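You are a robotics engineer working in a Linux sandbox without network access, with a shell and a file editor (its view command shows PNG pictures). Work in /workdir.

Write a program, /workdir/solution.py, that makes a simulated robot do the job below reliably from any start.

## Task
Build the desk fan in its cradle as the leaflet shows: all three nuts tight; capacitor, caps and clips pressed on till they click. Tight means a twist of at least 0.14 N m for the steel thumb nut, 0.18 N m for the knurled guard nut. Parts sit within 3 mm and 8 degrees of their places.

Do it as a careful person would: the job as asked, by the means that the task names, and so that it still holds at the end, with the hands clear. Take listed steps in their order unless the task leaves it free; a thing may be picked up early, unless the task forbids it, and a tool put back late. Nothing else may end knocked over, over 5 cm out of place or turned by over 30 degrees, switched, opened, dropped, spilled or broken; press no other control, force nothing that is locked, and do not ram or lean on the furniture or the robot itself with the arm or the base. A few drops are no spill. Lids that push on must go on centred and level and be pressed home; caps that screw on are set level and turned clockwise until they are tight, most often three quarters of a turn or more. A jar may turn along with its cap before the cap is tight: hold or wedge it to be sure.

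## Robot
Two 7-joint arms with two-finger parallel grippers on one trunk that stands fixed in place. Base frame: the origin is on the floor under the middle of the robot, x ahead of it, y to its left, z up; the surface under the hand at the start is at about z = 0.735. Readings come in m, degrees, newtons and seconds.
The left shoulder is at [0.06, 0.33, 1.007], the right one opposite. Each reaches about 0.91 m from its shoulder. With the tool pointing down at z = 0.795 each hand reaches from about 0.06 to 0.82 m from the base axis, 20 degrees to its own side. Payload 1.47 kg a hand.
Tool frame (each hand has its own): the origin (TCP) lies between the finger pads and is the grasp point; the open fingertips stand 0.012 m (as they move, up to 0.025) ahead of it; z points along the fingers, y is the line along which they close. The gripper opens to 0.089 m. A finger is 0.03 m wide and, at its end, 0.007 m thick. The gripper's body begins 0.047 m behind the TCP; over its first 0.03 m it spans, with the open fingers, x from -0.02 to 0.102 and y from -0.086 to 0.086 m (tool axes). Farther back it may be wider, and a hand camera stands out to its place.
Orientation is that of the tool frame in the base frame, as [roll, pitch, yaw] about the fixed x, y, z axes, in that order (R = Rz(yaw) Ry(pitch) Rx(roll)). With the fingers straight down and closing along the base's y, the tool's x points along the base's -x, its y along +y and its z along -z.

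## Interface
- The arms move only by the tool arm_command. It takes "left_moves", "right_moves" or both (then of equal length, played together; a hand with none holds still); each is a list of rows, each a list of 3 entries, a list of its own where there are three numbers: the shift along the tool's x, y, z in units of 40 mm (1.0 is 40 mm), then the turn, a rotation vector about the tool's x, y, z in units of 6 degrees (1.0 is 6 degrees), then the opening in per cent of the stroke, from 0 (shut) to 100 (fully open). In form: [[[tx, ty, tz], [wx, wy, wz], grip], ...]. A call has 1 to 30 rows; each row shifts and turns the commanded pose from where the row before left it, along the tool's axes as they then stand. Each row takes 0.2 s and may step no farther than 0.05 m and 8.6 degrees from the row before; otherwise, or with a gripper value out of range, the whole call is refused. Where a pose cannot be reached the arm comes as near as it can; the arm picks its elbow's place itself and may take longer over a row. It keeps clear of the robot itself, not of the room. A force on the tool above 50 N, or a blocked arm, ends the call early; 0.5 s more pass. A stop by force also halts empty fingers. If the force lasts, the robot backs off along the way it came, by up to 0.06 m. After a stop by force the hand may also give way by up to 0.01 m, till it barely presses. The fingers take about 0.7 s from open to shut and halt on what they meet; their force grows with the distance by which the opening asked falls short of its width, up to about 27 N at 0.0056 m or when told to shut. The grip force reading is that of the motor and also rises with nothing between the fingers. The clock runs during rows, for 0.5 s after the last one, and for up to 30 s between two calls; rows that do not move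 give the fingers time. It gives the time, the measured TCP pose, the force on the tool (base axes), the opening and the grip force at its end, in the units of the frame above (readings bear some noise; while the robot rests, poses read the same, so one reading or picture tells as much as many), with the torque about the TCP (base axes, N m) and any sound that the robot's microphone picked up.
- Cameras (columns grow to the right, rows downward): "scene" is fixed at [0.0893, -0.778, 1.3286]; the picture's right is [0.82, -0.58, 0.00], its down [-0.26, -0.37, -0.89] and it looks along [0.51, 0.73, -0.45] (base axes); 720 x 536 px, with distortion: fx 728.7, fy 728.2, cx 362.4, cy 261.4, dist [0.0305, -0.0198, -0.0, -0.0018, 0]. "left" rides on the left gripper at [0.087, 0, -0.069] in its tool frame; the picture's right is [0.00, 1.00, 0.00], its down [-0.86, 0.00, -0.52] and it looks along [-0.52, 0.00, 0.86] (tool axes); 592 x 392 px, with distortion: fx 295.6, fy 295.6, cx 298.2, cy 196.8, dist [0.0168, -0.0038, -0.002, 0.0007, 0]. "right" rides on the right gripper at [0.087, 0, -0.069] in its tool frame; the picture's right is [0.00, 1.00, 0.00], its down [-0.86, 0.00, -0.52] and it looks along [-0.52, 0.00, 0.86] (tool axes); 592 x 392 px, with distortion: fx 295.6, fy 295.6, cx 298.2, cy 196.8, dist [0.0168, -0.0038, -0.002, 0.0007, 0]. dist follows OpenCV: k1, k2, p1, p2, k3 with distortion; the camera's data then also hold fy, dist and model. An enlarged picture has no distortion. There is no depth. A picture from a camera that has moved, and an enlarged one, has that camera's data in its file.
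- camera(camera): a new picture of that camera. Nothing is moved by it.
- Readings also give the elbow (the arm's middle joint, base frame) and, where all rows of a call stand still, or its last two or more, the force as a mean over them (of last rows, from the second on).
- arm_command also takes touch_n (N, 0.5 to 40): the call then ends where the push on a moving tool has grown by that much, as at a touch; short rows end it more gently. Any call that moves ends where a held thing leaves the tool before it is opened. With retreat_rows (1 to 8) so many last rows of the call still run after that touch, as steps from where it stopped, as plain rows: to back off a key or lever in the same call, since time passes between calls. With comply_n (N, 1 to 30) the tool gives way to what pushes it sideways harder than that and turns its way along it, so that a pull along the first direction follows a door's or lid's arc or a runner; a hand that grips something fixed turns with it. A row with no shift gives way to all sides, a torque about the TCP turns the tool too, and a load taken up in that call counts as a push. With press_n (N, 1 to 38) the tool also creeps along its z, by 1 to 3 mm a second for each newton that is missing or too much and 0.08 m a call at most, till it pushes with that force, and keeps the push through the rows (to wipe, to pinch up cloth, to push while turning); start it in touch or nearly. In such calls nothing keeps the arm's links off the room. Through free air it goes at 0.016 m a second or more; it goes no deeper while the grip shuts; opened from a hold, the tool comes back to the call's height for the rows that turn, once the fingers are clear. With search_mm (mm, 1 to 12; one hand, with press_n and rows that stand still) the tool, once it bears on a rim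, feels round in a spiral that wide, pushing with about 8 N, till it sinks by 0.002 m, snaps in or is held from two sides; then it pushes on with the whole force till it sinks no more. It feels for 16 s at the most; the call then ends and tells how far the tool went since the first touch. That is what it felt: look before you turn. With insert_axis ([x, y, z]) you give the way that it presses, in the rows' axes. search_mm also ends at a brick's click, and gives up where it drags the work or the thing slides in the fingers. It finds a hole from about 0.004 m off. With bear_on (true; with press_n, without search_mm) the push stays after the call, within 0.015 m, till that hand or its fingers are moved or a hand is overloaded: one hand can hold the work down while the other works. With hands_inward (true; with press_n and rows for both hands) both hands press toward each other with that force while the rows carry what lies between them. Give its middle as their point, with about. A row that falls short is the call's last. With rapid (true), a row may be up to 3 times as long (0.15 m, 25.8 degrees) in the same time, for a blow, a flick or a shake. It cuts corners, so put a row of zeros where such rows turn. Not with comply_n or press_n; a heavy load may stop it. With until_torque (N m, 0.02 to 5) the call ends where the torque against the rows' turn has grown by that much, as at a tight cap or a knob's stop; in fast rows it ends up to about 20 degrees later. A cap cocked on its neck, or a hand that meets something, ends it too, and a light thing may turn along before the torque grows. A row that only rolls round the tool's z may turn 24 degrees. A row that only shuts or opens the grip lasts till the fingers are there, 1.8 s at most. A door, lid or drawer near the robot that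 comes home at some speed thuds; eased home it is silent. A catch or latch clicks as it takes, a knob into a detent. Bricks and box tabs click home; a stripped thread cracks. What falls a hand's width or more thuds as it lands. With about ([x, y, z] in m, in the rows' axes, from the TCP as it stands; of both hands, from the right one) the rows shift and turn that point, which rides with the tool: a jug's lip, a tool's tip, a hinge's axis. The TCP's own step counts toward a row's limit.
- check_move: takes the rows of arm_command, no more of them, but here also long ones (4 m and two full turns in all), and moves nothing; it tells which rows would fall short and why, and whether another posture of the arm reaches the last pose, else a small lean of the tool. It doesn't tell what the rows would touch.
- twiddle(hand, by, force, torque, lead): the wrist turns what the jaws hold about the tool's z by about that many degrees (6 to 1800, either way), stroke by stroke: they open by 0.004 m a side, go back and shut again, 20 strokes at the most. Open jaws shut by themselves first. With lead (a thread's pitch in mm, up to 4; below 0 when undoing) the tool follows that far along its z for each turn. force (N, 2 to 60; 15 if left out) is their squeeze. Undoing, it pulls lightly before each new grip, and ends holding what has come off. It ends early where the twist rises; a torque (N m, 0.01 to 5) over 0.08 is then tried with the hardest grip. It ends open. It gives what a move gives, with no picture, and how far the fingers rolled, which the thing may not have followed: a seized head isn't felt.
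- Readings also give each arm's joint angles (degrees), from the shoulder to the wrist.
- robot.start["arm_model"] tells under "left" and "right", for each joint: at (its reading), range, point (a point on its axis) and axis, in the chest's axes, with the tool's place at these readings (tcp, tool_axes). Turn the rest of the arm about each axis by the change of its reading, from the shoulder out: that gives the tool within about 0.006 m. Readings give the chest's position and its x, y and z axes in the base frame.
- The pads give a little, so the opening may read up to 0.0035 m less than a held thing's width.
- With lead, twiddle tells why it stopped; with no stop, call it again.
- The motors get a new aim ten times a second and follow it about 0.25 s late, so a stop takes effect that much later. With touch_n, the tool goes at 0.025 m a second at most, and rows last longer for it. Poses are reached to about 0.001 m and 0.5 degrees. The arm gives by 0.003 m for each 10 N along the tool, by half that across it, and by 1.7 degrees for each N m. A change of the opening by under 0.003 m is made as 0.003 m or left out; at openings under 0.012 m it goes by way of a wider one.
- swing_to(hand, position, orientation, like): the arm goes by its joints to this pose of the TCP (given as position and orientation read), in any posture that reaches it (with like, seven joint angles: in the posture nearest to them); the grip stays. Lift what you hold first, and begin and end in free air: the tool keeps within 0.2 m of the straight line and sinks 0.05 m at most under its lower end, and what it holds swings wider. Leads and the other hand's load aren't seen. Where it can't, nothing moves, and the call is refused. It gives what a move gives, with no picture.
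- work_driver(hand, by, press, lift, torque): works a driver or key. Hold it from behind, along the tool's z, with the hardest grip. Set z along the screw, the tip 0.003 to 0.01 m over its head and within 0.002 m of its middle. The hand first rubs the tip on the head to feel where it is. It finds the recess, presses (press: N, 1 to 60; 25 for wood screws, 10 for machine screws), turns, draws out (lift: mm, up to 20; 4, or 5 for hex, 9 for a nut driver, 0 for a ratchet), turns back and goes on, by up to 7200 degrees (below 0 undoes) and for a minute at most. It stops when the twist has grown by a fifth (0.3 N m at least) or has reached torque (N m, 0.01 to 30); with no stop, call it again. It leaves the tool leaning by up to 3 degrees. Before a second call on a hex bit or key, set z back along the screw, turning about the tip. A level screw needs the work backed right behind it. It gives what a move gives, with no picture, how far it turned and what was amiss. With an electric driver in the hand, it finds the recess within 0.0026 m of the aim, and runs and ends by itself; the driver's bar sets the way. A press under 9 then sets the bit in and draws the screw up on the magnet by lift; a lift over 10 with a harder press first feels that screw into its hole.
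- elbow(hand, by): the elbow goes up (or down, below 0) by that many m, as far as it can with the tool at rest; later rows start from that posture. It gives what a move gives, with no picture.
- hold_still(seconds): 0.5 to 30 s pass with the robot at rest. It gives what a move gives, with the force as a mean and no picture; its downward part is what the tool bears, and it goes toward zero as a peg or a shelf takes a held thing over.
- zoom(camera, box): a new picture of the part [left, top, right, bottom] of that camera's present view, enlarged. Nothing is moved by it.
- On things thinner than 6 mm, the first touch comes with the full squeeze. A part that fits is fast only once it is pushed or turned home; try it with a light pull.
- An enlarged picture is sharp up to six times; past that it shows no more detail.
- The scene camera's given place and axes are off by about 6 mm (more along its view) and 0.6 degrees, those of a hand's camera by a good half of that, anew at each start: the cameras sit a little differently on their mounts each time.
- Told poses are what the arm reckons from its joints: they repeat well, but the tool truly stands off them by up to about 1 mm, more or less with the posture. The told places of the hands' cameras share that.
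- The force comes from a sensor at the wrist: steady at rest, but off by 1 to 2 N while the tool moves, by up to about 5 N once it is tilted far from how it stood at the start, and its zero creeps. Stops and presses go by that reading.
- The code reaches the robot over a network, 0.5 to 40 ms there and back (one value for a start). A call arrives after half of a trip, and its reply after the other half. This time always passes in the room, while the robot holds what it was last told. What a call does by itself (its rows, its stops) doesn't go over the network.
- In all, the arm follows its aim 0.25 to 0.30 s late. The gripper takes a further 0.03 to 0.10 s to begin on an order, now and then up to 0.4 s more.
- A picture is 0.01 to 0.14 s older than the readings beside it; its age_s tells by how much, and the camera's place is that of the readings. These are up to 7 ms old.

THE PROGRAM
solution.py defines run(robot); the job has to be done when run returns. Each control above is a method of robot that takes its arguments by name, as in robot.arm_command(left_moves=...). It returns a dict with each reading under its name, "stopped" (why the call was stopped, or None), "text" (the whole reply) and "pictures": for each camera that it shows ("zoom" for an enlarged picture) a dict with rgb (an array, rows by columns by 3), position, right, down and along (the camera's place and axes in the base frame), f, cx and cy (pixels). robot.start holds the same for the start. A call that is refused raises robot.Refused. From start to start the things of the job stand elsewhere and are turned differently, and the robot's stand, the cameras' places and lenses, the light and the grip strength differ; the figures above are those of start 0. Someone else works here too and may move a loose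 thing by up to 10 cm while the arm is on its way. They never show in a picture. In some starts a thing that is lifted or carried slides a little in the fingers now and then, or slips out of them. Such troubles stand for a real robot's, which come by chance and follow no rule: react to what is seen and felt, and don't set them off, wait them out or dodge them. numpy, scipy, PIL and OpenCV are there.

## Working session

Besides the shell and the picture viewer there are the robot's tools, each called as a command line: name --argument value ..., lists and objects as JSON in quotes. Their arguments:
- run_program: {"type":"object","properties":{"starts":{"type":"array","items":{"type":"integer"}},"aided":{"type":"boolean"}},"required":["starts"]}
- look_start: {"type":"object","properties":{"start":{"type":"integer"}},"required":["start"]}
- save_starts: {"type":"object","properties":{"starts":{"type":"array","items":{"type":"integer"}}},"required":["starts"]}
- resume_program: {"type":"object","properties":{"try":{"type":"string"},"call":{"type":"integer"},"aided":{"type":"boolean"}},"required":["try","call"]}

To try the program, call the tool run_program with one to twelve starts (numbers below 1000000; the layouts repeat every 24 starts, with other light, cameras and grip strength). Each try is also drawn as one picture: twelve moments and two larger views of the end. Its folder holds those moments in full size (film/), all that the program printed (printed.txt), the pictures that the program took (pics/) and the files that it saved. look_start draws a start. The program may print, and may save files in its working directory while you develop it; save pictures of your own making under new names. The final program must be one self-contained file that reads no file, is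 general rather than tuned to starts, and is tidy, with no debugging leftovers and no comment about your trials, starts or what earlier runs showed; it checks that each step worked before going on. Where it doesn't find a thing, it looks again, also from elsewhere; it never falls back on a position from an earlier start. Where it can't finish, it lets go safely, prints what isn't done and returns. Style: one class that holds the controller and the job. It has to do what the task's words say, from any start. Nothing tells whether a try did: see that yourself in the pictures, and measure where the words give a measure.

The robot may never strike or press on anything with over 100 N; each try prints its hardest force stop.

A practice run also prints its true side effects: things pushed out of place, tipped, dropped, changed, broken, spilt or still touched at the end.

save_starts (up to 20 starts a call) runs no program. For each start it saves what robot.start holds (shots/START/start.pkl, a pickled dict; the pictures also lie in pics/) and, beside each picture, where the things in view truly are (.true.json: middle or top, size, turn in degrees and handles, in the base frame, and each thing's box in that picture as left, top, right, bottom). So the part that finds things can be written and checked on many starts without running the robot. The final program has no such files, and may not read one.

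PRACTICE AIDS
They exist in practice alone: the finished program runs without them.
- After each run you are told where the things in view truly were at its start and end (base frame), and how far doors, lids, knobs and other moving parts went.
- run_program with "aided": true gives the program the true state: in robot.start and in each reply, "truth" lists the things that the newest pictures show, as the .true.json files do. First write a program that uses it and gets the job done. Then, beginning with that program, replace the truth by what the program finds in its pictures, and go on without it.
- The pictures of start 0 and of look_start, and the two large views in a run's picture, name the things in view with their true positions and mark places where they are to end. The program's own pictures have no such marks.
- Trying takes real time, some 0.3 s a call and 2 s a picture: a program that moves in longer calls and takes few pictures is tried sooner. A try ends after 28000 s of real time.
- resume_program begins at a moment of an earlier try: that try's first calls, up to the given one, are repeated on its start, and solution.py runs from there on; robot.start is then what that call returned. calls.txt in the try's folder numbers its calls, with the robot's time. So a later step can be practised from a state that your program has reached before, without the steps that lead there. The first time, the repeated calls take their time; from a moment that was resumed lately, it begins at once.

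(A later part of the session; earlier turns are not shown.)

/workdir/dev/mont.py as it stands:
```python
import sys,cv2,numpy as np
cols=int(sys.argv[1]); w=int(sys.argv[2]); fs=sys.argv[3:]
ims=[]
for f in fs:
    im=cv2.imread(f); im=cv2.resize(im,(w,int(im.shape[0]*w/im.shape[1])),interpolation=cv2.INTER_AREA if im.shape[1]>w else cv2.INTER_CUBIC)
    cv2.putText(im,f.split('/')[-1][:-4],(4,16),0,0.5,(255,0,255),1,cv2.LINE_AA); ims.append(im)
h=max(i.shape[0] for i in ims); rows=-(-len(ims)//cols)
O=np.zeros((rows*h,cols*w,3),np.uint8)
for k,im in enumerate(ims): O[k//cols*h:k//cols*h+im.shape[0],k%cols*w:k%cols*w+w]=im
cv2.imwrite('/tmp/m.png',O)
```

```bash
cd /workdir; for r in 34 36; do echo == $r; N=70 W=200 dev/ls 023_start$r "STEP 12" "STEP 13" | head -64; done
```

```text
== 34
STEP 12 guard nut clock 1358.70 real 1646
 take guard nut [390.5 -62.8 739.4] (right, 1.5, 0, 0, 2.0, open, 46, az, 45, 30)
 fit155 take guard nut sup 0.42 col 1.00 d [0.2 -0.2 0.3] [-0. 0. -0.] at [-56.9 249.2 0.5] slant 0.00
 fit156 take guard nut sup 0.42 col 0.32 d [0.1 0.2 0.3] [-0. 0. -0.] at [-56.6 249.1 0.9] slant 0.00
 fit157 weigh_up guard nut sup 0.43 col 0.14 d [0.1 -0.4 -0.3] [-0. -0.9 -0. ] at [-56.5 248.9 21.1] slant 0.92
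 DROP guard nut at [0. 0. 157.] row 18 of 20
PRINT Setback: the guard nut was dropped on purpose.
 fit158 missing wooden stand sup 0.58 col 0.84 d [-0.5 -0.4 0.9] [-0. -0. -0.] at [-134.8 -165.8 0.9] slant 0.00
 fit159 missing badge cap sup 0.45 col 0.85 d [-1.5 -0.6 1. ] [-0. -0. -0.] at [-99.6 -40.1 1.1] slant 0.00
 fit160 missing spinner cap sup 0.48 col 0.91 d [-0.2 -0.9 0.7] [-0. 0. -0.] at [42.8 -155.3 0.7] slant 0.00
 fit161 missing clip sup 0.53 col 1.00 d [-0.3 -0.4 0. ] [-0. 0. 0.] at [-114. 168.7 0.1] slant 0.00
 fit162 missing clip sup 0.41 col 0.82 d [-0.3 -0.2 0.6] [-0. -0. -0.] at [-104.1 -137.7 0.6] slant 0.00
 hunt11 guard nut 5 14s 0.54 [-1. 0. 112.] s1; 0.24 [19. -71. 18.] s90; 0.24 [-45. -67. 18.] s90
 hunt12 guard nut 5 5s 0.47 [-1. -0. 112.] s1; 0.16 [30. 19. 34.] s90; 0.04 [3. -7. 34.] s90
 RETRIEVE guard nut (array([-1., -0., 112.]), 1, 0.47) TRUE (array([-0., 0., 111.]), 0, -5.0)
 take guard nut [640.2 -7.5 845.6] (right, 1.3, 0, 0, 2.0, open, 46, az, 30, 30)
 fit163 take guard nut sup 0.37 col 0.85 d [-0.2 -0.1 0.2] [-0. 0. -0.] at [-0.7 -0.1 106.6] slant 1.36
 fit164 take guard nut sup 0.39 col 0.05 d [0.3 0.2 0.3] [-0. 0. -0.] at [-0.6 -0.5 106.9] slant 1.36
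 insert 0s height 106.85
 #724 r 6 {until_torque: 0.11} t 1477.60 [640.3 -7.5 858.6] F [0.2, -1.1, 0.1] T -0.01 az 120 j3 3 w 35.20 27.90 row 4: TORQUE
 #726 r 26 {until_torque: 0.252} t 1483.80 [640.3 -7.5 858.4] F [0.1, -0.5, -0.1] T -0.04 az 104 j3 1 w 34.70 27.90 row 14: TORQUE
 fit165 fit_part guard nut sup 0.19 col 0.76 d [0.3 0.2 -1. ] [-0.9 0.4 -0. ] at [0.2 -0.3 97.5] slant 0.98
PRINT Setback: the guard nut is not seen on its seat.
 fit166 missing wooden stand sup 0.61 col 0.92 d [-0.5 -0.4 1.1] [0. -0. 0.] at [-134.8 -165.8 1.1] slant 0.00
 fit167 missing badge cap sup 0.52 col 0.99 d [-1.5 -0.3 1.2] [-0. -0. -0.] at [-99.3 -40.1 1.2] slant 0.00
 fit168 missing spinner cap sup 0.45 col 0.94 d [-0.9 -1.4 2. ] [-0. 0. -0.] at [42.3 -154.6 2. ] slant 0.00
 fit169 missing clip sup 0.41 col 0.67 d [0.1 -0.1 0.6] [0. 0. 0.] at [-113.7 168.3 0.7] slant 0.00
 fit170 missing clip sup 0.46 col 0.80 d [-0.4 -0.2 0.9] [-0. -0. -0.] at [-104.2 -137.6 0.9] slant 0.00
 hunt13 guard nut 5 15s 0.56 [-1. -0. 112.] s1; 0.26 [31. -63. 129.] s31; 0.22 [9. -70. 141.] s32
 hunt14 guard nut 5 7s 0.48 [-1. -0. 112.] s1; 0.17 [30. 21. 34.] s90; 0.04 [2. -8. 34.] s90
 RETRIEVE guard nut (array([-1., -0., 112.]), 1, 0.48) TRUE (array([-0., 0., 111.]), 0, -91.0)
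 take guard nut [640.1 -7.4 845.4] (right, 1.3, 0, 0, 2.0, open, 46, az, 30, 30)
 fit171 take guard nut sup 0.39 col 0.85 d [0.3 -0.1 0.2] [-0. 0. -0.] at [-0.7 -0.5 106.4] slant 1.26
 fit172 take guard nut sup 0.41 col 0.25 d [0.5 0.2 0.2] [-0. 0. -0.] at [-0.4 -1. 106.6] slant 1.26
 insert 0s height 106.57
 #763 r 6 {until_torque: 0.11} t 1571.20 [640.3 -7.5 858.7] F [-0.5, -1.6, 0.0] T -0.01 az 34 j3 -13 w 35.50 27.90 row 6: TORQUE
 #765 r 26 {until_torque: 0.252} t 1579.60 [640.4 -7.4 858.6] F [-0.1, -0.5, 0.0] T -0.04 az 75 j3 -5 w 35.50 28.00 row 22: TORQUE
 fit173 fit_part guard nut sup 0.31 col 0.90 d [-0. -0.4 5.1] [1.7 0.3 0. ] at [-0.4 0. 103.6] slant 1.69
PRINT Setback: the guard nut is not seen on its seat.
 fit174 missing wooden stand sup 0.60 col 0.88 d [-0.3 -0.4 0.9] [0. -0. -0.] at [-134.7 -166. 0.9] slant 0.00
 fit175 missing badge cap sup 0.51 col 0.97 d [-1.4 -0.2 1.2] [-0. -0. -0.] at [-99.3 -40.2 1.3] slant 0.00
 fit176 missing spinner cap sup 0.46 col 0.94 d [-0.8 -1.2 1.7] [-0. -0. -0.] at [42.4 -154.8 1.7] slant 0.00
 fit177 missing clip sup 0.42 col 0.67 d [-0.1 -0. 0.5] [0. 0. 0.] at [-113.6 168.5 0.6] slant 0.00
 fit178 missing clip sup 0.43 col 0.70 d [-0.2 -0.3 0.8] [-0. -0. -0.] at [-104.2 -137.8 0.8] slant 0.00
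 hunt15 guard nut 5 15s 0.54 [-1. -0. 110.] s0; 0.26 [32. -63. 129.] s32; 0.24 [11. -71. 145.] s98
 hunt16 guard nut 5 6s 0.49 [-1. -0. 111.] s1; 0.19 [30. 21. 34.] s90; 0.04 [2. -6. 34.] s90
 RETRIEVE guard nut (array([-1., -0., 111.]), 1, 0.49) TRUE (array([-0., 0., 110.]), 0, 67.0)
 take guard nut [640.2 -7.5 844.4] (right, 1.3, 0, 0, 2.0, open, 46, az, 30, 30)
 fit179 take guard nut sup 0.40 col 0.90 d [-0.3 0.1 0.2] [-0. 0. -0.] at [-0.6 -0. 105.3] slant 1.27
 fit180 take guard nut sup 0.41 col 0.05 d [0.4 0.2 0.2] [-0. 0. -0.] at [-0.4 -0.4 105.5] slant 1.27
 insert 0s height 105.51
 #814 r 6 {until_torque: 0.11} t 1696.70 [639.3 -6.8 859.7] F [-1.1, 0.1, 0.7] T -0.04 az 135 j3 7 w 34.70 27.50 row 3: TORQUE
 #816 r 26 {until_torque: 0.252} t 1700.30 [640.5 -7.8 859.8] F [0.0, -0.6, 0.4] T -0.23 az 142 j3 9 w 35.50 28.10 row 4: TORQUE
 fit181 fit_part guard nut sup 0.37 col 0.95 d [0.1 0. 3.3] [-0.2 -0. -0. ] at [0. -0.1 101.8] slant 0.21
PRINT Setback: the guard nut is not seen on its seat.
 fit182 missing wooden stand sup 0.59 col 0.88 d [-0.7 -0.2 1.2] [0. -0. 0.] at [-134.5 -165.6 1.2] slant 0.00
 fit183 missing badge cap sup 0.52 col 0.97 d [-1.4 -0.3 1.1] [-0. -0. -0.] at [-99.4 -40.2 1.1] slant 0.00
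 fit184 missing spinner cap sup 0.48 col 0.95 d [-0.5 -1.4 1.6] [0. 0. 0.] at [42.2 -155. 1.6] slant 0.00
 fit185 missing clip sup 0.42 col 0.67 d [-0.1 -0.3 0.3] [0. 0. 0.] at [-113.9 168.5 0.4] slant 0.00
 fit186 missing clip sup 0.43 col 0.73 d [-0.5 -0. 1. ] [-0. -0. -0.] at [-103.9 -137.5 1.1] slant 0.00
 hunt17 guard nut 5 13s 0.54 [-1. -0. 106.] s1; 0.24 [33. -62. 129.] s32; 0.23 [12. -66. 150.] s97
 hunt18 guard nut 5 5s 0.45 [-1. 0. 106.] s1; 0.15 [26. 20. 22.] s0; 0.04 [4. -7. 34.] s90
 RETRIEVE guard nut (array([-1., 0., 106.]), 1, 0.45) TRUE (array([-0., 0., 105.]), 0, -15.0)
STEP 13 propeller clock 1763.20 real 2121
== 36
STEP 12 guard nut clock 1041.30 real 1332
 take guard nut [567.1 164.6 741.5] (right, 3.1, 0, 0, 2.0, open, 46, az, 45, 15)
 fit121 take guard nut sup 0.40 col 1.00 d [-1.2 0.2 0.2] [-0. 0. -0.] at [272.4 75. 0.3] slant 0.00
 fit122 take guard nut sup 0.43 col 0.36 d [0.2 0.3 0.3] [-0. 0. -0.] at [272.6 74.8 0.6] slant 0.00
 fit123 weigh_up guard nut sup 0.41 col 0.18 d [-0.2 -0.3 -0.5] [-0. -0.5 0. ] at [273.3 75.5 21.7] slant 0.40
 fit124 weigh_up guard nut sup 0.39 col 0.50 d [0.1 0. -0.1] [-0.1 -0.1 -0. ] at [1.1 -0.7 156.5] slant 0.27
 fit125 sight cradle sup 0.39 col 0.00 d [-0.2 0.4 0. ] [0. -0. 0.1] at [0.4 0.2 0. ] slant 0.00
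 #540 r 12 {touch_n: 6} t 1076.20 [639.6 -106.8 869.7] F [0.0, -1.4, 1.1] T -0.02 az 15 j3 26 w 35.20 27.70 row 12: TOUCH 
 #541 r 2 {press_n: 8, search_mm: 3} t 1082.60 [639.2 -107.6 864.6] F [-0.1, -1.7, 1.5] T -0.05 az 15 j3 25 w 34.80 27.50 row 2: SANK 
 insert 36s height 105.25
 #544 r 6 {until_torque: 0.11} t 1090.00 [640.2 -107.6 859.2] F [-0.1, -1.1, 0.5] T 0.01 az 103 j3 39 w 35.60 28.60 row 4: TORQUE
 #546 r 26 {until_torque: 0.252} t 1100.10 [640.2 -107.4 859. ] F [0.4, -1.1, 0.7] T 0.08 az 55 j3 30 w 35.60 28.00 
 #548 r 26 {until_torque: 0.23399999999999999} t 1111.00 [639.9 -107.9 859. ] F [-0.6, -1.0, 0.5] T -0.08 az 68 j3 33 w 35.60 27.60 row 25: TORQUE
 fit126 fit_part guard nut sup 0.29 col 1.00 d [0.1 -0.2 5.4] [1.1 -0.4 0. ] at [-0.2 -0.1 103.9] slant 1.18
PRINT Setback: the guard nut is not seen on its seat.
 fit127 missing wooden stand sup 0.58 col 0.97 d [-0.5 1.1 1. ] [-0. -0. 0.] at [-134.6 -165.8 1.1] slant 0.00
 fit128 missing spinner cap sup 0.50 col 0.92 d [-0.9 1.9 0.9] [0. 0. 0.] at [182. 48.4 0.9] slant 0.00
 fit129 missing clip sup 0.41 col 0.89 d [-0.4 0.2 0.2] [0. 0. 0.] at [89.6 75.5 0.1] slant 0.00
 fit130 missing clip sup 0.37 col 0.82 d [-0.6 0.3 0.5] [-0. -0. -0.] at [112.6 -133.7 0.6] slant 0.00
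 hunt7 guard nut 5 13s 0.48 [-0. 0. 110.] s1; 0.30 [29. -65. 139.] s29; 0.24 [75. -8. 136.] s30
 hunt8 guard nut 5 6s 0.46 [-0. 0. 110.] s1; 0.18 [-28. 34. 34.] s90; 0.07 [-16. -8. 34.] s90
 RETRIEVE guard nut (array([-0., 0., 110.]), 1, 0.46) TRUE (array([1., 1., 108.]), 0, -147.0)
 take guard nut [640.6 -108.1 846.3] (right, 0.9, 0, 0, 2.0, open, 46, az, 15, 15)
 fit131 take guard nut sup 0.36 col 0.90 d [0.1 -0. 0.1] [-0. 0. -0.] at [-0.5 -0.1 105.1] slant 0.91
 fit132 take guard nut sup 0.38 col 0.40 d [0.2 0.3 0.2] [-0. 0. -0.] at [-0.2 -0.2 105.3] slant 0.91
 insert 0s height 105.26
 #587 r 6 {until_torque: 0.11} t 1198.00 [639.9 -108. 858.9] F [0.8, -1.5, 1.0] T -0.03 az 71 j3 1 w 36.00 28.10 row 6: TORQUE
 #589 r 26 {until_torque: 0.252} t 1205.80 [640.3 -108. 858.5] F [0.8, 0.9, 0.8] T -0.07 az 111 j3 10 w 35.60 27.80 row 12: TORQUE
 fit133 fit_part guard nut sup 0.38 col 1.00 d [-0.2 -0. 6.3] [-0.2 -0.8 -0. ] at [-0. 0.2 104.8] slant 0.79
PRINT Setback: the guard nut is not seen on its seat.
 fit134 missing wooden stand sup 0.59 col 0.97 d [-0.3 1. 0.8] [-0. -0. 0.] at [-134.7 -166. 0.8] slant 0.00
 fit135 missing spinner cap sup 0.49 col 0.92 d [-0.8 1.9 0.7] [0. 0. -0.] at [182. 48.3 0.7] slant 0.00
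 fit136 missing clip sup 0.39 col 0.84 d [-0.4 0.3 0.1] [0. 0. 0.] at [89.7 75.4 0.1] slant 0.00
 fit137 missing clip sup 0.38 col 0.70 d [-0.5 0.1 0.3] [-0. -0. -0.] at [112.3 -133.8 0.4] slant 0.00
 hunt9 guard nut 5 13s 0.48 [-0. 0. 110.] s1; 0.30 [30. -66. 138.] s29; 0.24 [75. -8. 136.] s30
 hunt10 guard nut 5 5s 0.45 [-1. 0. 110.] s1; 0.20 [-36. 11. 104.] s59; 0.19 [-27. 35. 34.] s90
 RETRIEVE guard nut (array([-1., 0., 110.]), 1, 0.45) TRUE (array([1., 1., 107.]), 0, 85.0)
 take guard nut [640.5 -108.2 845.6] (right, 0.9, 0, 0, 2.0, open, 46, az, 15, 15)
 fit138 take guard nut sup 0.37 col 0.90 d [-0. 0.2 0.2] [-0. 0. -0.] at [-0.3 0.1 104.4] slant 0.89
 fit139 take guard nut sup 0.39 col 0.40 d [0.4 0. 0.2] [-0. 0. -0.] at [-0.3 -0.3 104.5] slant 0.89
 insert 0s height 104.55
 #632 r 6 {until_torque: 0.11} t 1296.00 [639.8 -107.5 858.8] F [0.0, -1.1, 0.6] T -0.05 az 27 j3 -16 w 35.20 28.00 row 6: TORQUE
 #634 r 26 {until_torque: 0.252} t 1302.00 [639.7 -106.8 858.8] F [-0.9, 1.3, 1.0] T -0.09 az 127 j3 3 w 34.80 27.60 row 9: TORQUE
 fit140 fit_part guard nut sup 0.38 col 1.00 d [-0.2 -0.1 5.4] [-0.4 -0.6 0. ] at [-0.1 0.2 103.9] slant 0.74
PRINT Setback: the guard nut is not seen on its seat.
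 fit141 missing wooden stand sup 0.57 col 0.97 d [-0.3 1.1 0.9] [-0. -0. 0.] at [-134.6 -166. 1. ] slant 0.00
 fit142 missing spinner cap sup 0.51 col 0.92 d [-0.9 1.8 0.7] [0. 0. -0.] at [181.9 48.4 0.8] slant 0.00
 fit143 missing clip sup 0.40 col 0.87 d [-0.3 0.2 0. ] [0. 0. 0.] at [89.7 75.3 -0. ] slant 0.00
 fit144 missing clip sup 0.38 col 0.73 d [-0.6 0.1 0.5] [-0. -0. -0.] at [112.3 -133.6 0.5] slant 0.00
 hunt11 guard nut 5 14s 0.48 [-0. 0. 109.] s1; 0.26 [8. -66. 156.] s94; 0.22 [1. -87. 138.] s91
 hunt12 guard nut 5 5s 0.47 [-1. 0. 109.] s1; 0.21 [-26. 35. 34.] s90; 0.16 [-7. 29. 113.] s61
 RETRIEVE guard nut (array([-1., 0., 109.]), 1, 0.47) TRUE (array([1., 1., 106.]), 0, -70.0)
 take guard nut [640.4 -108.2 844.7] (right, 0.9, 0, 0, 2.0, open, 46, az, 15, 15)
 fit145 take guard nut sup 0.37 col 0.90 d [0.2 0.1 0.1] [-0. 0. -0.] at [-0.4 0. 103.4] slant 0.92
 fit146 take guard nut sup 0.39 col 0.40 d [0.3 0.4 0.2] [-0. 0. -0.] at [-0.1 -0.3 103.6] slant 0.92
 insert 0s height 103.58
 #675 r 6 {until_torque: 0.11} t 1391.60 [640.4 -107.3 858.9] F [-1.3, -1.5, 1.7] T 0.00 az 44 j3 -12 w 34.80 27.40 row 6: TORQUE
 #677 r 26 {until_torque: 0.252} t 1400.00 [640.2 -107.2 858.6] F [-0.8, -0.2, 1.0] T -0.04 az 78 j3 -4 w 35.60 27.70 row 22: TORQUE
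 fit147 fit_part guard nut sup 0.37 col 1.00 d [-0.4 -0.1 4.4] [-0.4 -0.5 0. ] at [-0.1 0.4 102.9] slant 0.64
PRINT Setback: the guard nut is not seen on its seat.
 fit148 missing wooden stand sup 0.59 col 0.94 d [-0.4 0.9 1. ] [0. -0. 0.] at [-134.7 -165.9 1. ] slant 0.00
 fit149 missing spinner cap sup 0.49 col 0.94 d [-1. 1.8 0.9] [0. -0. 0.] at [181.9 48.5 1. ] slant 0.00
 fit150 missing clip sup 0.41 col 0.93 d [-0.5 0.1 0.1] [-0. 0. 0.] at [89.6 75.6 0.1] slant 0.00
 fit151 missing clip sup 0.37 col 0.77 d [-0.8 0.2 0.4] [-0. -0. -0.] at [112.4 -133.5 0.5] slant 0.00
```

```bash
cd /workdir; for r in 34 36 27; do echo == $r; N=70 W=200 dev/ls 023_start$r "STEP 11" "STEP 12" | grep -v "missing" | head -34; done
```

```text
== 34
STEP 11 rear guard clock 1228.70 real 1491
 take rear guard [712.9 246.8 758.5] (left, 1.2, 0, 0, 21.0, open, 15, az, 31, 30)
 fit139 take rear guard sup 0.63 col 1.00 d [1.7 -2. -0.3] [0. 0. -0.4] at [251.9 -73.9 2.3] slant 0.00
 fit140 take rear guard sup 0.59 col 1.00 d [0.3 0. 0. ] [-0. 0. 0.] at [251.9 -74.1 2.3] slant 0.00
 fit141 weigh_up rear guard sup 0.58 col 1.00 d [-0.4 0.8 -0. ] [0.6 -0.2 0.1] at [251.9 -74. 20.8] slant 0.73
 DROP rear guard at [34. -10. 162.] row 15 of 20
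PRINT Setback: the rear guard was dropped on purpose.
 hunt9 rear guard 5 13s 0.59 [154. -2. 24.] s0; 0.14 [2. -3. 119.] s5
 hunt10 rear guard 5 14s 0.67 [154. -2. 24.] s0; 0.18 [50. 3. 164.] s49
 RETRIEVE rear guard (array([154., -2., 24.]), 0, 0.67) TRUE (array([154., -2., 23.]), 0, -110.0)
 take rear guard [642.1 147.5 758.2] (left, 1.2, 0, 0, 21.0, open, 15, az, 10, 30)
 fit149 take rear guard sup 0.64 col 1.00 d [-0.1 -0.1 0.4] [0. 0. -0.1] at [154.3 -1.6 2.6] slant 0.00
 fit150 take rear guard sup 0.59 col 1.00 d [-0.1 -0. -0.2] [-0. 0. 0.] at [154.3 -1.5 2.4] slant 0.00
 fit151 weigh_up rear guard sup 0.58 col 1.00 d [-0.5 -0.1 0.1] [0.6 -0.1 0.2] at [155. -1.8 21. ] slant 0.73
 fit152 weigh_up rear guard sup 0.57 col 1.00 d [-0.1 -0. 0.1] [0.3 -0. -0. ] at [0.2 1.3 157.6] slant 0.12
 fit153 sight cradle sup 0.43 col 0.00 d [0.1 -0. 0. ] [-0. 0. -0.] at [-0. -0.1 0. ] slant 0.00
 insert 17s height 94.51
 fit154 fit_part rear guard sup 0.60 col 1.00 d [0.3 -0.1 2.3] [-0. 0. -0.4] at [-0.1 -0.3 98.3] slant 0.02
STEP 12 guard nut clock 1358.70 real 1646
== 36
STEP 11 rear guard clock 1007.50 real 1299
 take rear guard [761.3 147.3 760.5] (left, 1.8, 0, 0, 21.0, open, 15, az, 30, 30)
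 fit115 take rear guard sup 0.62 col 1.00 d [0.6 1.3 -0.3] [-0. -0. -0.1] at [256.3 -121.1 2.1] slant 0.00
 fit116 take rear guard sup 0.57 col 1.00 d [-0.1 0.1 -0.3] [-0. -0. -0.] at [256.5 -120.9 1.8] slant 0.00
 fit117 weigh_up rear guard sup 0.55 col 1.00 d [0.2 0.5 0.1] [1.4 -0. -0.9] at [257.5 -121.9 19.1] slant 1.38
 fit118 weigh_up rear guard sup 0.54 col 1.00 d [-0.1 -0. 0. ] [0.6 -0.1 -0. ] at [-0.4 -0.4 157.1] slant 0.39
 fit119 sight cradle sup 0.39 col 0.00 d [1.3 0.9 -0.2] [0. 0. -0.] at [0.9 -1.3 -0.2] slant 0.00
 insert 14s height 94.06
 fit120 fit_part rear guard sup 0.57 col 1.00 d [2.1 0.1 1.8] [-0.1 -0. 0.1] at [0.1 -2.1 97.8] slant 0.13
STEP 12 guard nut clock 1041.30 real 1332
== 27
STEP 11 rear guard clock 2361.20 real 2442
 take rear guard [758.7 348. 757.9] (left, 1.1, 0, 0, 21.0, open, 15, az, -30, -30)
 fit200 take rear guard sup 0.57 col 1.00 d [1.1 -0.5 0.8] [0. 0. 0.2] at [254.3 -119.9 1.6] slant 0.00
 fit201 take rear guard sup 0.53 col 1.00 d [0.4 -0. 0.1] [0. 0. -0.1] at [254.3 -120.3 1.6] slant 0.00
PRINT Setback: the rear guard has slipped out of the fingers.
 #1155 l 5 t 2375.60 [716.9 275.5 801.8] F [3.2, 0.3, -0.5] T -0.01 az -30 j3 -24 w 0.00 18.70 row 1: the held thing left the tool 
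 hunt42 rear guard 5 9s 0.64 [251. -116. 24.] s0
 hunt43 rear guard 5 12s 0.61 [251. -116. 24.] s0
 RETRIEVE rear guard (array([251., -116., 24.]), 0, 0.61) TRUE (array([252., -117., 22.]), 0, -89.0)
 take rear guard [756.1 344.4 758.9] (left, 1.1, 0, 0, 21.0, open, 15, az, -29, -30)
 fit203 take rear guard sup 0.57 col 1.00 d [0.5 -0.2 -0.1] [0. 0. 0.1] at [251.1 -116.6 1.7] slant 0.00
 fit204 take rear guard sup 0.54 col 1.00 d [0.3 0.1 -0.1] [0. 0. -0.] at [251.1 -116.9 1.6] slant 0.00
 fit205 weigh_up rear guard sup 0.52 col 1.00 d [0.8 -0.2 0.2] [-0.8 -0.4 -0.4] at [251.8 -115.9 19.9] slant 0.89
 DROP rear guard at [0. 0. 158.] row 18 of 20
PRINT Setback: the rear guard was dropped on purpose.
 hunt44 rear guard 5 15s 0.14 [-1. 1. 122.] s5
 hunt45 rear guard 16 15s 0.16 [-9. -26. 170.] s47; 0.10 [-105. 0. 22.] s0
 hunt46 rear guard 16 9s 0.14 [1. 1. 126.] s8; 0.08 [-408. 159. 22.] s0
 RETRIEVE rear guard None TRUE (array([-16., 14., 123.]), 37, -86.0)
 HELPED hunt47 0.46 37
 take rear guard [624.6 77.4 859.2] (left, 1.6, 0, 0, 21.0, open, 15, az, 29, 30)
 fit213 take rear guard sup 0.50 col 1.00 d [-0.1 -0.6 1.3] [0. -0. -0.7] at [-8.9 3.9 107.8] slant 37.02
 fit214 take rear guard sup 0.47 col 1.00 d [0.2 0. -0.6] [0. -0. -0.] at [-8.9 3.7 107.2] slant 37.02
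 fit215 weigh_up rear guard sup 0.49 col 1.00 d [0.3 -0.5 -0.4] [0.4 0. -0.8] at [-7.3 3. 127.7] slant 37.14
 fit216 weigh_up rear guard sup 0.52 col 1.00 d [0.1 -0. -0.3] [0.5 0. -0. ] at [0.9 0.4 155.7] slant 0.45
 fit217 sight cradle sup 0.28 col 0.00 d [0.2 -0.4 0.1] [0. 0. -0.] at [-0.4 -0.2 0.1] slant 0.00
 insert 12s height 93.34
 fit218 fit_part rear guard sup 0.55 col 1.00 d [0.2 -1.3 2.9] [0.1 0.2 -0.2] at [-1.3 -0.2 98.9] slant 0.21
STEP 12 guard nut clock 2714.50 real 2739
```

```bash
cd /workdir; for r in 021_start1 021_start8 ; do echo == $r; ALL=1 N=70 W=170 dev/ls $r "STEP 11" "STEP 13" | grep -v "missing" | grep -E "fit|until_torque|insert|search"| head -34; done; echo; ALL=1 N=700 W=170 dev/ls 023_start27 "STEP 12" "STEP 13" | grep -E "fit.*guard nut|until_torque|insert|search|PRINT|DROP"
```

```text
== 021_start1
 fit77 take rear guard sup 0.64 col 1.00 d [-0.1 0.2 0.1] [-0. 0. -0.1] at [263. -103.6 2.3] slant 0.00
 fit78 take rear guard sup 0.60 col 1.00 d [0.1 0. -0. ] [-0. 0. 0.] at [263.1 -103.6 2.3] slant 0.00
 fit79 weigh_up rear guard sup 0.59 col 1.00 d [0. 0.3 0.3] [0.7 -0.1 -0.5] at [263.7 -104. 21.8] slant 0.70
 fit80 weigh_up rear guard sup 0.58 col 1.00 d [-0.1 0. 0.1] [0.3 -0.1 -0.1] at [0.1 -0.8 157.7] slant 0.29
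 fit81 sight cradle sup 0.40 col 0.00 d [0. 0. -0.1] [0. -0. -0.] at [0. -0. -0.1] slant 0.00
 insert 16s height 94.60
 fit82 fit_part rear guard sup 0.59 col 1.00 d [0.4 -0.4 2.3] [-0. 0. -0.1] at [-0.4 -0.4 98.3] slant 0.01
 fit83 take guard nut sup 0.42 col 1.00 d [1. 0.2 0.3] [-0. -0. 0.] at [124.4 87.7 0.4] slant 0.00
 fit84 take guard nut sup 0.45 col 0.91 d [-0.1 -0.2 0.5] [-0. -0. 0.] at [124.2 87.8 0.8] slant 0.00
 fit85 weigh_up guard nut sup 0.43 col 0.27 d [0.2 0.2 -0.2] [-0. -0.8 -0. ] at [124.2 87.9 20.8] slant 0.86
 fit86 weigh_up guard nut sup 0.43 col 0.00 d [0.1 -0.1 -0.1] [-0. -0.1 -0. ] at [-0.5 0.4 156.1] slant 0.41
 fit87 sight cradle sup 0.50 col 0.00 d [0.1 0.1 -0.1] [-0. -0. -0.] at [0.1 -0.1 -0.1] slant 0.00
 #448 l 2 {press_n: 8, search_mm: 3} t 818.60 [589.8 44. 866.3] F [0.5, -0.2, 1.2] T -0.02 az -30 j3 12 w 35.60 28.20 row 2: SANK 
 insert 22s height 104.72
 #451 l 6 {until_torque: 0.11} t 825.20 [589.8 43.9 859.5] F [-1.3, -1.2, 0.3] T 0.00 az -156 j3 33 w 34.80 27.80 
 #453 l 6 {until_torque: 0.11} t 829.90 [590.3 44.1 859.2] F [1.3, -2.3, 0.4] T 0.01 az -155 j3 33 w 35.60 27.80 
 #455 l 6 {until_torque: 0.11} t 835.50 [590. 44. 859.1] F [-1.3, -2.0, 0.0] T 0.00 az -156 j3 33 w 35.60 28.70 
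 #457 l 6 {until_torque: 0.11} t 840.20 [589.8 43.9 859.5] F [0.4, -2.1, 0.3] T 0.00 az -155 j3 33 w 34.80 28.30 
 #459 l 6 {until_torque: 0.11} t 845.10 [589.9 43.8 859.5] F [-0.9, -2.2, 0.3] T 0.00 az -155 j3 32 w 35.60 27.90 
 #461 l 6 {until_torque: 0.11} t 849.80 [590. 43.9 859.6] F [-0.9, -1.5, 0.3] T -0.05 az -155 j3 32 w 35.60 28.10 
 #463 l 6 {until_torque: 0.11} t 854.50 [590.1 43.8 859.6] F [-1.5, -1.5, 0.4] T -0.02 az -156 j3 32 w 34.80 28.60 
 #465 l 6 {until_torque: 0.11} t 859.20 [589.6 43.6 859.2] F [0.6, -2.4, 0.4] T -0.02 az -155 j3 32 w 35.90 27.60 
 #467 l 6 {until_torque: 0.11} t 863.40 [590.1 44.4 860.2] F [-1.4, 2.3, 1.5] T -0.18 az -69 j3 17 w 35.10 27.30 row 4: TORQUE
 #469 l 26 {until_torque: 0.252} t 867.30 [590.2 43.9 861. ] F [0.8, 1.0, 0.5] T -0.31 az -36 j3 11 w 34.80 27.70 row 5: TORQUE
 fit88 fit_part guard nut sup 0.37 col 1.00 d [-0.3 -0.3 1. ] [1.1 -1.2 -0. ] at [-0.3 0.3 99.5] slant 1.63
== 021_start8
 fit82 take rear guard sup 0.64 col 1.00 d [1. 0.4 0.4] [-0. -0. -0.] at [278.5 -46.1 2.4] slant 0.00
 fit83 take rear guard sup 0.61 col 1.00 d [-0.3 0.2 -0.3] [-0. 0. 0.] at [278.7 -45.8 2.1] slant 0.00
 fit84 weigh_up rear guard sup 0.59 col 1.00 d [-0.2 0. 0.5] [1.9 -0. -0.4] at [279.8 -46.4 19.4] slant 1.93
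 fit85 weigh_up rear guard sup 0.60 col 1.00 d [-0.1 0. 0.1] [0.7 -0.1 -0.1] at [0.2 1.1 157. ] slant 0.83
 fit86 sight cradle sup 0.39 col 0.00 d [1.4 0.6 -0.1] [0. 0. 0.2] at [0.6 -1.5 -0.1] slant 0.00
 insert 14s height 93.24
 fit87 fit_part rear guard sup 0.60 col 1.00 d [2.3 0.3 2.2] [-0.1 -0.1 0.3] at [0.3 -2.3 98.2] slant 0.17
 fit88 take guard nut sup 0.46 col 1.00 d [0.2 0.1 0.2] [0. 0. 0.] at [96.3 250.4 0.5] slant 0.00
 fit89 take guard nut sup 0.46 col 0.91 d [0.2 -0. 0.3] [0. 0. 0.] at [96.3 250.2 0.8] slant 0.00
 fit90 weigh_up guard nut sup 0.48 col 0.45 d [0.2 -0.2 -0.1] [-0.1 -0.7 -0. ] at [96.4 250.6 20.6] slant 0.62
 fit91 weigh_up guard nut sup 0.42 col 0.00 d [0.1 -0.1 -0.1] [-0.1 0.2 -0. ] at [-1. 0.1 157.2] slant 0.50
 fit92 sight cradle sup 0.50 col 0.00 d [1.2 -0.9 -0.2] [0. 0. -0.] at [-0.9 -1.2 -0.2] slant 0.00
 insert 14s height 104.86
 #466 l 6 {until_torque: 0.11} t 894.30 [691.2 43.6 860.7] F [0.1, -0.6, 0.4] T 0.01 az -155 j3 26 w 35.30 27.10 
 #468 l 6 {until_torque: 0.11} t 899.00 [690.5 43.2 860.7] F [-0.3, -0.6, 0.2] T 0.01 az -155 j3 25 w 36.00 26.80 
 #470 l 6 {until_torque: 0.11} t 904.50 [690.9 43.3 859.9] F [-0.1, -0.3, -1.6] T -0.02 az -155 j3 25 w 35.50 26.90 
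 #472 l 6 {until_torque: 0.11} t 909.20 [690.6 43.2 861.9] F [0.4, -0.8, 0.1] T 0.01 az -155 j3 25 w 35.30 27.50 
 #474 l 6 {until_torque: 0.11} t 914.70 [690.8 43.3 861.6] F [0.0, -0.6, 0.6] T 0.00 az -155 j3 25 w 36.00 26.60 
 #476 l 6 {until_torque: 0.11} t 919.40 [690.6 43.3 860.7] F [0.2, -1.6, 0.4] T -0.04 az -155 j3 25 w 35.50 26.60 
 #478 l 6 {until_torque: 0.11} t 924.70 [691.4 43.6 861. ] F [4.0, -2.7, 0.2] T 0.01 az -155 j3 24 w 35.30 26.50 
 #480 l 6 {until_torque: 0.11} t 930.10 [690.9 43.6 861.4] F [-0.3, -0.3, 0.3] T 0.03 az -155 j3 24 w 36.00 26.70 
 #482 l 6 {until_torque: 0.11} t 934.30 [690.3 44.8 861.1] F [-1.0, 0.8, 0.9] T -0.03 az -74 j3 11 w 35.50 26.50 row 4: TORQUE
 #484 l 26 {until_torque: 0.252} t 938.30 [690.6 43.6 860.9] F [-0.8, -0.2, 0.7] T -0.21 az -40 j3 6 w 34.80 26.60 row 5: TORQUE
 fit93 fit_part guard nut sup 0.37 col 1.00 d [0.4 -0.4 0.4] [1.6 0.5 0. ] at [-0.4 -0.4 98.9] slant 1.70

 fit219 take guard nut sup 0.41 col 1.00 d [-0.3 -0.2 0.2] [0. 0. -0.] at [43.9 236.9 0.3] slant 0.00
 fit220 take guard nut sup 0.39 col 1.00 d [0.1 0.1 0.4] [0. 0. -0.] at [44. 236.8 0.8] slant 0.00
 fit221 weigh_up guard nut sup 0.41 col 0.36 d [0.8 0.2 0.3] [-0.1 -1.2 0. ] at [44.5 237.4 20.6] slant 1.24
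 fit222 weigh_up guard nut sup 0.36 col 0.00 d [0.2 0.1 -0.1] [0. -0.1 0. ] at [1. 0.1 156.5] slant 0.40
 DROP guard nut at [-0. 0. 154.] row 0 of 1
PRINT Setback: the guard nut was dropped on purpose.
 fit230 take guard nut sup 0.36 col 0.85 d [0.4 -0. 0.1] [0. 0. -0.] at [-0.9 -0.2 106. ] slant 0.48
 fit231 take guard nut sup 0.34 col 0.00 d [-0.3 -1. 0.3] [0. 0. -0.] at [-1.9 0.1 106.3] slant 0.48
 insert 0s height 106.27
 #1383 l 6 {until_torque: 0.11} t 2885.90 [640.4 92.4 859.8] F [7.9, -3.2, 0.1] T -0.02 az -155 j3 48 w 35.60 22.50 
 #1385 l 6 {until_torque: 0.11} t 2891.00 [640.1 92.5 860.3] F [9.7, -4.9, -0.2] T 0.02 az -155 j3 47 w 34.70 22.60 
 #1387 l 6 {until_torque: 0.11} t 2896.10 [640. 92.5 859.8] F [10.2, -5.7, 0.1] T -0.02 az -155 j3 47 w 35.60 23.10 
 #1389 l 6 {until_torque: 0.11} t 2901.30 [640.5 92.7 860.2] F [9.0, -4.7, 0.2] T 0.01 az -155 j3 47 w 36.00 22.80 
 #1391 l 6 {until_torque: 0.11} t 2906.60 [639.9 92.5 860.6] F [7.9, -4.8, -0.1] T -0.01 az -155 j3 47 w 34.70 22.60 
 #1393 l 6 {until_torque: 0.11} t 2911.70 [640.5 92.6 860. ] F [9.5, -4.5, -0.1] T 0.01 az -156 j3 47 w 35.60 22.60 
 #1395 l 6 {until_torque: 0.11} t 2916.80 [640.3 92.4 860. ] F [8.1, -3.0, -0.2] T 0.01 az -156 j3 47 w 35.60 22.50 
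 #1397 l 6 {until_torque: 0.11} t 2921.90 [640.1 92.3 860.2] F [9.4, -4.8, -0.3] T 0.01 az -155 j3 47 w 34.70 23.20 
 #1399 l 6 {until_torque: 0.11} t 2926.50 [638. 94.6 860.6] F [0.5, 2.2, 0.8] T -0.06 az -70 j3 31 w 34.70 23.20 row 4: TORQUE
 #1401 l 26 {until_torque: 0.252} t 2930.20 [637.8 92.4 860.9] F [2.4, -0.4, 0.1] T -0.25 az -38 j3 25 w 36.00 22.70 row 4: TORQUE
 fit232 fit_part guard nut sup 0.32 col 0.81 d [0.2 -0.2 0.7] [1.2 0.1 0. ] at [-0.2 -0.2 99.2] slant 1.22
```

```bash
cd /workdir; ALL=1 N=700 W=170 dev/ls 023_start34 "STEP 12" "STEP 13" | grep -E "#7(1[89]|2[0-9])|#76[0-7]|#81[0-9]"; python3 dev/mont.py 2 800 runs/023_start34/f165.jpg runs/023_start34/f173.jpg runs/023_start36/f126.jpg runs/023_start36/f120.jpg
```

```text
 #718 r 4 t 1469.10 [639.9 -7.5 884.8] F [0.2, -0.3, 0.0] T 0.01 az 30 j3 -13 w 46.10 0.00 
 #719 r 4 {touch_n: 6} t 1470.50 [640. -8.3 865.9] F [0.2, -0.4, -0.2] T 0.01 az 30 j3 -15 w 46.10 0.00 
 #721 r 1 t 1471.50 [639.9 -7.5 866.2] F [-0.5, 0.6, -0.2] T 0.01 az 30 j3 -15 w 36.00 27.50 
 #722 r 10 t 1474.30 [641.1 -6.8 859.7] F [0.5, -0.3, 0.0] T 0.00 az 90 j3 -3 w 40.80 0.00 
 #723 r 5 t 1476.50 [640.3 -7.6 858.6] F [0.5, -0.6, -0.4] T 0.05 az 155 j3 8 w 35.20 28.30 
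 #724 r 6 {until_torque: 0.11} t 1477.60 [640.3 -7.5 858.6] F [0.2, -1.1, 0.1] T -0.01 az 120 j3 3 w 35.20 27.90 row 4: TORQUE
 #725 r 4 t 1479.80 [640.2 -7.5 858.7] F [0.5, -0.3, -0.1] T 0.03 az 155 j3 10 w 34.70 27.60 
 #726 r 26 {until_torque: 0.252} t 1483.80 [640.3 -7.5 858.4] F [0.1, -0.5, -0.1] T -0.04 az 104 j3 1 w 34.70 27.90 row 14: TORQUE
 #727 r 2 t 1485.00 [640.3 -8.3 858.4] F [0.2, -0.5, -0.4] T 0.00 az 90 j3 -1 w 40.80 0.00 
 #728 r 5 t 1486.60 [639.9 -7.1 908.8] F [0.1, -0.6, -0.3] T -0.01 az 90 j3 -1 w 40.80 0.20 
 #760 r 1 t 1564.30 [640.5 -7. 866.6] F [-0.1, -0.5, -0.1] T 0.01 az 30 j3 -15 w 36.00 27.60 
 #761 r 10 t 1567.10 [640. -5.7 859.5] F [0.2, -0.5, -0.2] T 0.01 az 90 j3 -2 w 40.80 0.00 
 #762 r 5 t 1569.20 [640.5 -7.5 859.3] F [-1.0, -2.5, -0.4] T 0.04 az 155 j3 8 w 35.50 27.90 
 #763 r 6 {until_torque: 0.11} t 1571.20 [640.3 -7.5 858.7] F [-0.5, -1.6, 0.0] T -0.01 az 34 j3 -13 w 35.50 27.90 row 6: TORQUE
 #764 r 8 t 1574.20 [640.3 -7.4 859. ] F [0.3, -0.8, -0.1] T 0.04 az 155 j3 8 w 35.50 28.00 
 #765 r 26 {until_torque: 0.252} t 1579.60 [640.4 -7.4 858.6] F [-0.1, -0.5, 0.0] T -0.04 az 75 j3 -5 w 35.50 28.00 row 22: TORQUE
 #766 r 2 t 1580.80 [640.3 -7.4 858.4] F [0.0, -0.7, 0.0] T 0.01 az 90 j3 -2 w 41.30 0.00 
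 #767 r 5 t 1582.40 [640. -7.5 908.7] F [0.1, -0.8, 0.0] T 0.01 az 90 j3 -1 w 41.30 0.00 
 #810 r 6 {until_torque: 0.11} t 1688.00 [640.1 -7.5 859.7] F [-0.2, -0.2, 1.1] T -0.01 az 24 j3 -14 w 35.50 27.50 
 #811 r 8 t 1690.90 [640.1 -7.4 859.7] F [-0.7, -1.1, 0.4] T 0.04 az 155 j3 10 w 35.20 28.00 
 #812 r 6 {until_torque: 0.11} t 1692.70 [640.2 -7.5 859.1] F [-0.3, -0.8, 0.1] T 0.00 az 24 j3 -14 w 35.20 27.80 
 #813 r 8 t 1695.70 [640.7 -7.9 859.6] F [1.6, -0.3, 0.1] T 0.03 az 154 j3 9 w 36.00 27.90 
 #814 r 6 {until_torque: 0.11} t 1696.70 [639.3 -6.8 859.7] F [-1.1, 0.1, 0.7] T -0.04 az 135 j3 7 w 34.70 27.50 row 3: TORQUE
 #815 r 3 t 1698.70 [640.5 -7.7 859.8] F [-0.8, -1.2, 1.2] T 0.05 az 155 j3 11 w 35.50 28.00 
 #816 r 26 {until_torque: 0.252} t 1700.30 [640.5 -7.8 859.8] F [0.0, -0.6, 0.4] T -0.23 az 142 j3 9 w 35.50 28.10 row 4: TORQUE
 #817 r 4 t 1701.90 [640.6 -8. 860. ] F [0.0, -0.7, 0.1] T 0.00 az 90 j3 0 w 40.80 0.10 
 #818 r 5 t 1703.50 [640.6 -8. 909.5] F [-0.2, -0.8, 0.2] T 0.01 az 90 j3 0 w 40.80 0.00 
```

```bash
cd /workdir; ls runs/021_start1 | grep -v "^f[0-9]" | head -40; for r in runs/02[0-3]*; do echo == $r; grep -E "until_torque': 0.(19|18|16|15|25|23|21)" $r/log.txt | sed -E "s/.*#([0-9]+) arm_c (.) [0-9]+ \{'until_torque': ([0-9.]{4,5}).*\} t [0-9.]+ \[(.*)\] F .* T ([-0-9.]+) az ([-0-9]+) .* w ([0-9.]+) [0-9.]+ (stopped in row [0-9]+)?.*/\1 \2 \3 T \5 \8;/; s/stopped in //" | tr '\n' ' '; echo; done
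```

```text
calls.txt
ck_0.pkl
ck_1.pkl
ck_10.pkl
ck_11.pkl
ck_12.pkl
ck_13.pkl
ck_14.pkl
ck_15.pkl
ck_16.pkl
ck_17.pkl
ck_18.pkl
ck_19.pkl
ck_2.pkl
ck_3.pkl
ck_4.pkl
ck_5.pkl
ck_6.pkl
ck_7.pkl
ck_8.pkl
ck_9.pkl
film
film.png
log.txt
pics
printed.txt
solution.py
survey1.pkl
survey2.pkl
survey3.pkl
survey4.pkl
survey5.pkl
== runs/020_start0

== runs/021_start1
328 l 0.196 T -0.13 row 8; 384 r 0.196 T -0.11 row 3; 469 l 0.252 T -0.31 row 5; 
== runs/021_start4
333 l 0.196 T -0.02 row 10; 
== runs/021_start5

== runs/021_start8
342 l 0.196 T -0.07 row 6; 400 r 0.196 T -0.05 row 7; 484 l 0.252 T -0.21 row 5; 
== runs/022_start11

== runs/022_start12

== runs/022_start3

== runs/022_start5

== runs/023_start27
1024 l 0.196 T 0.11 ; 1026 l 0.182 T 0.12 ; 1028 l 0.168 T -0.03 row 9; 1084 r 0.196 T -0.06 row 7; 1401 l 0.252 T -0.25 row 4; 
== runs/023_start34
528 r 0.196 T -0.02 row 10; 583 r 0.196 T -0.04 row 7; 726 r 0.252 T -0.04 row 14; 765 r 0.252 T -0.04 row 22; 816 r 0.252 T -0.23 row 4; 
== runs/023_start35

== runs/023_start36
424 r 0.196 T -0.06 row 10; 481 r 0.196 T -0.06 row 8; 546 r 0.252 T 0.08 ; 548 r 0.233 T -0.08 row 25; 589 r 0.252 T -0.07 row 12; 634 r 0.252 T -0.09 row 9; 677 r 0.252 T -0.04 row 22; 720 r 0.252 T -0.34 row 3; 
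```

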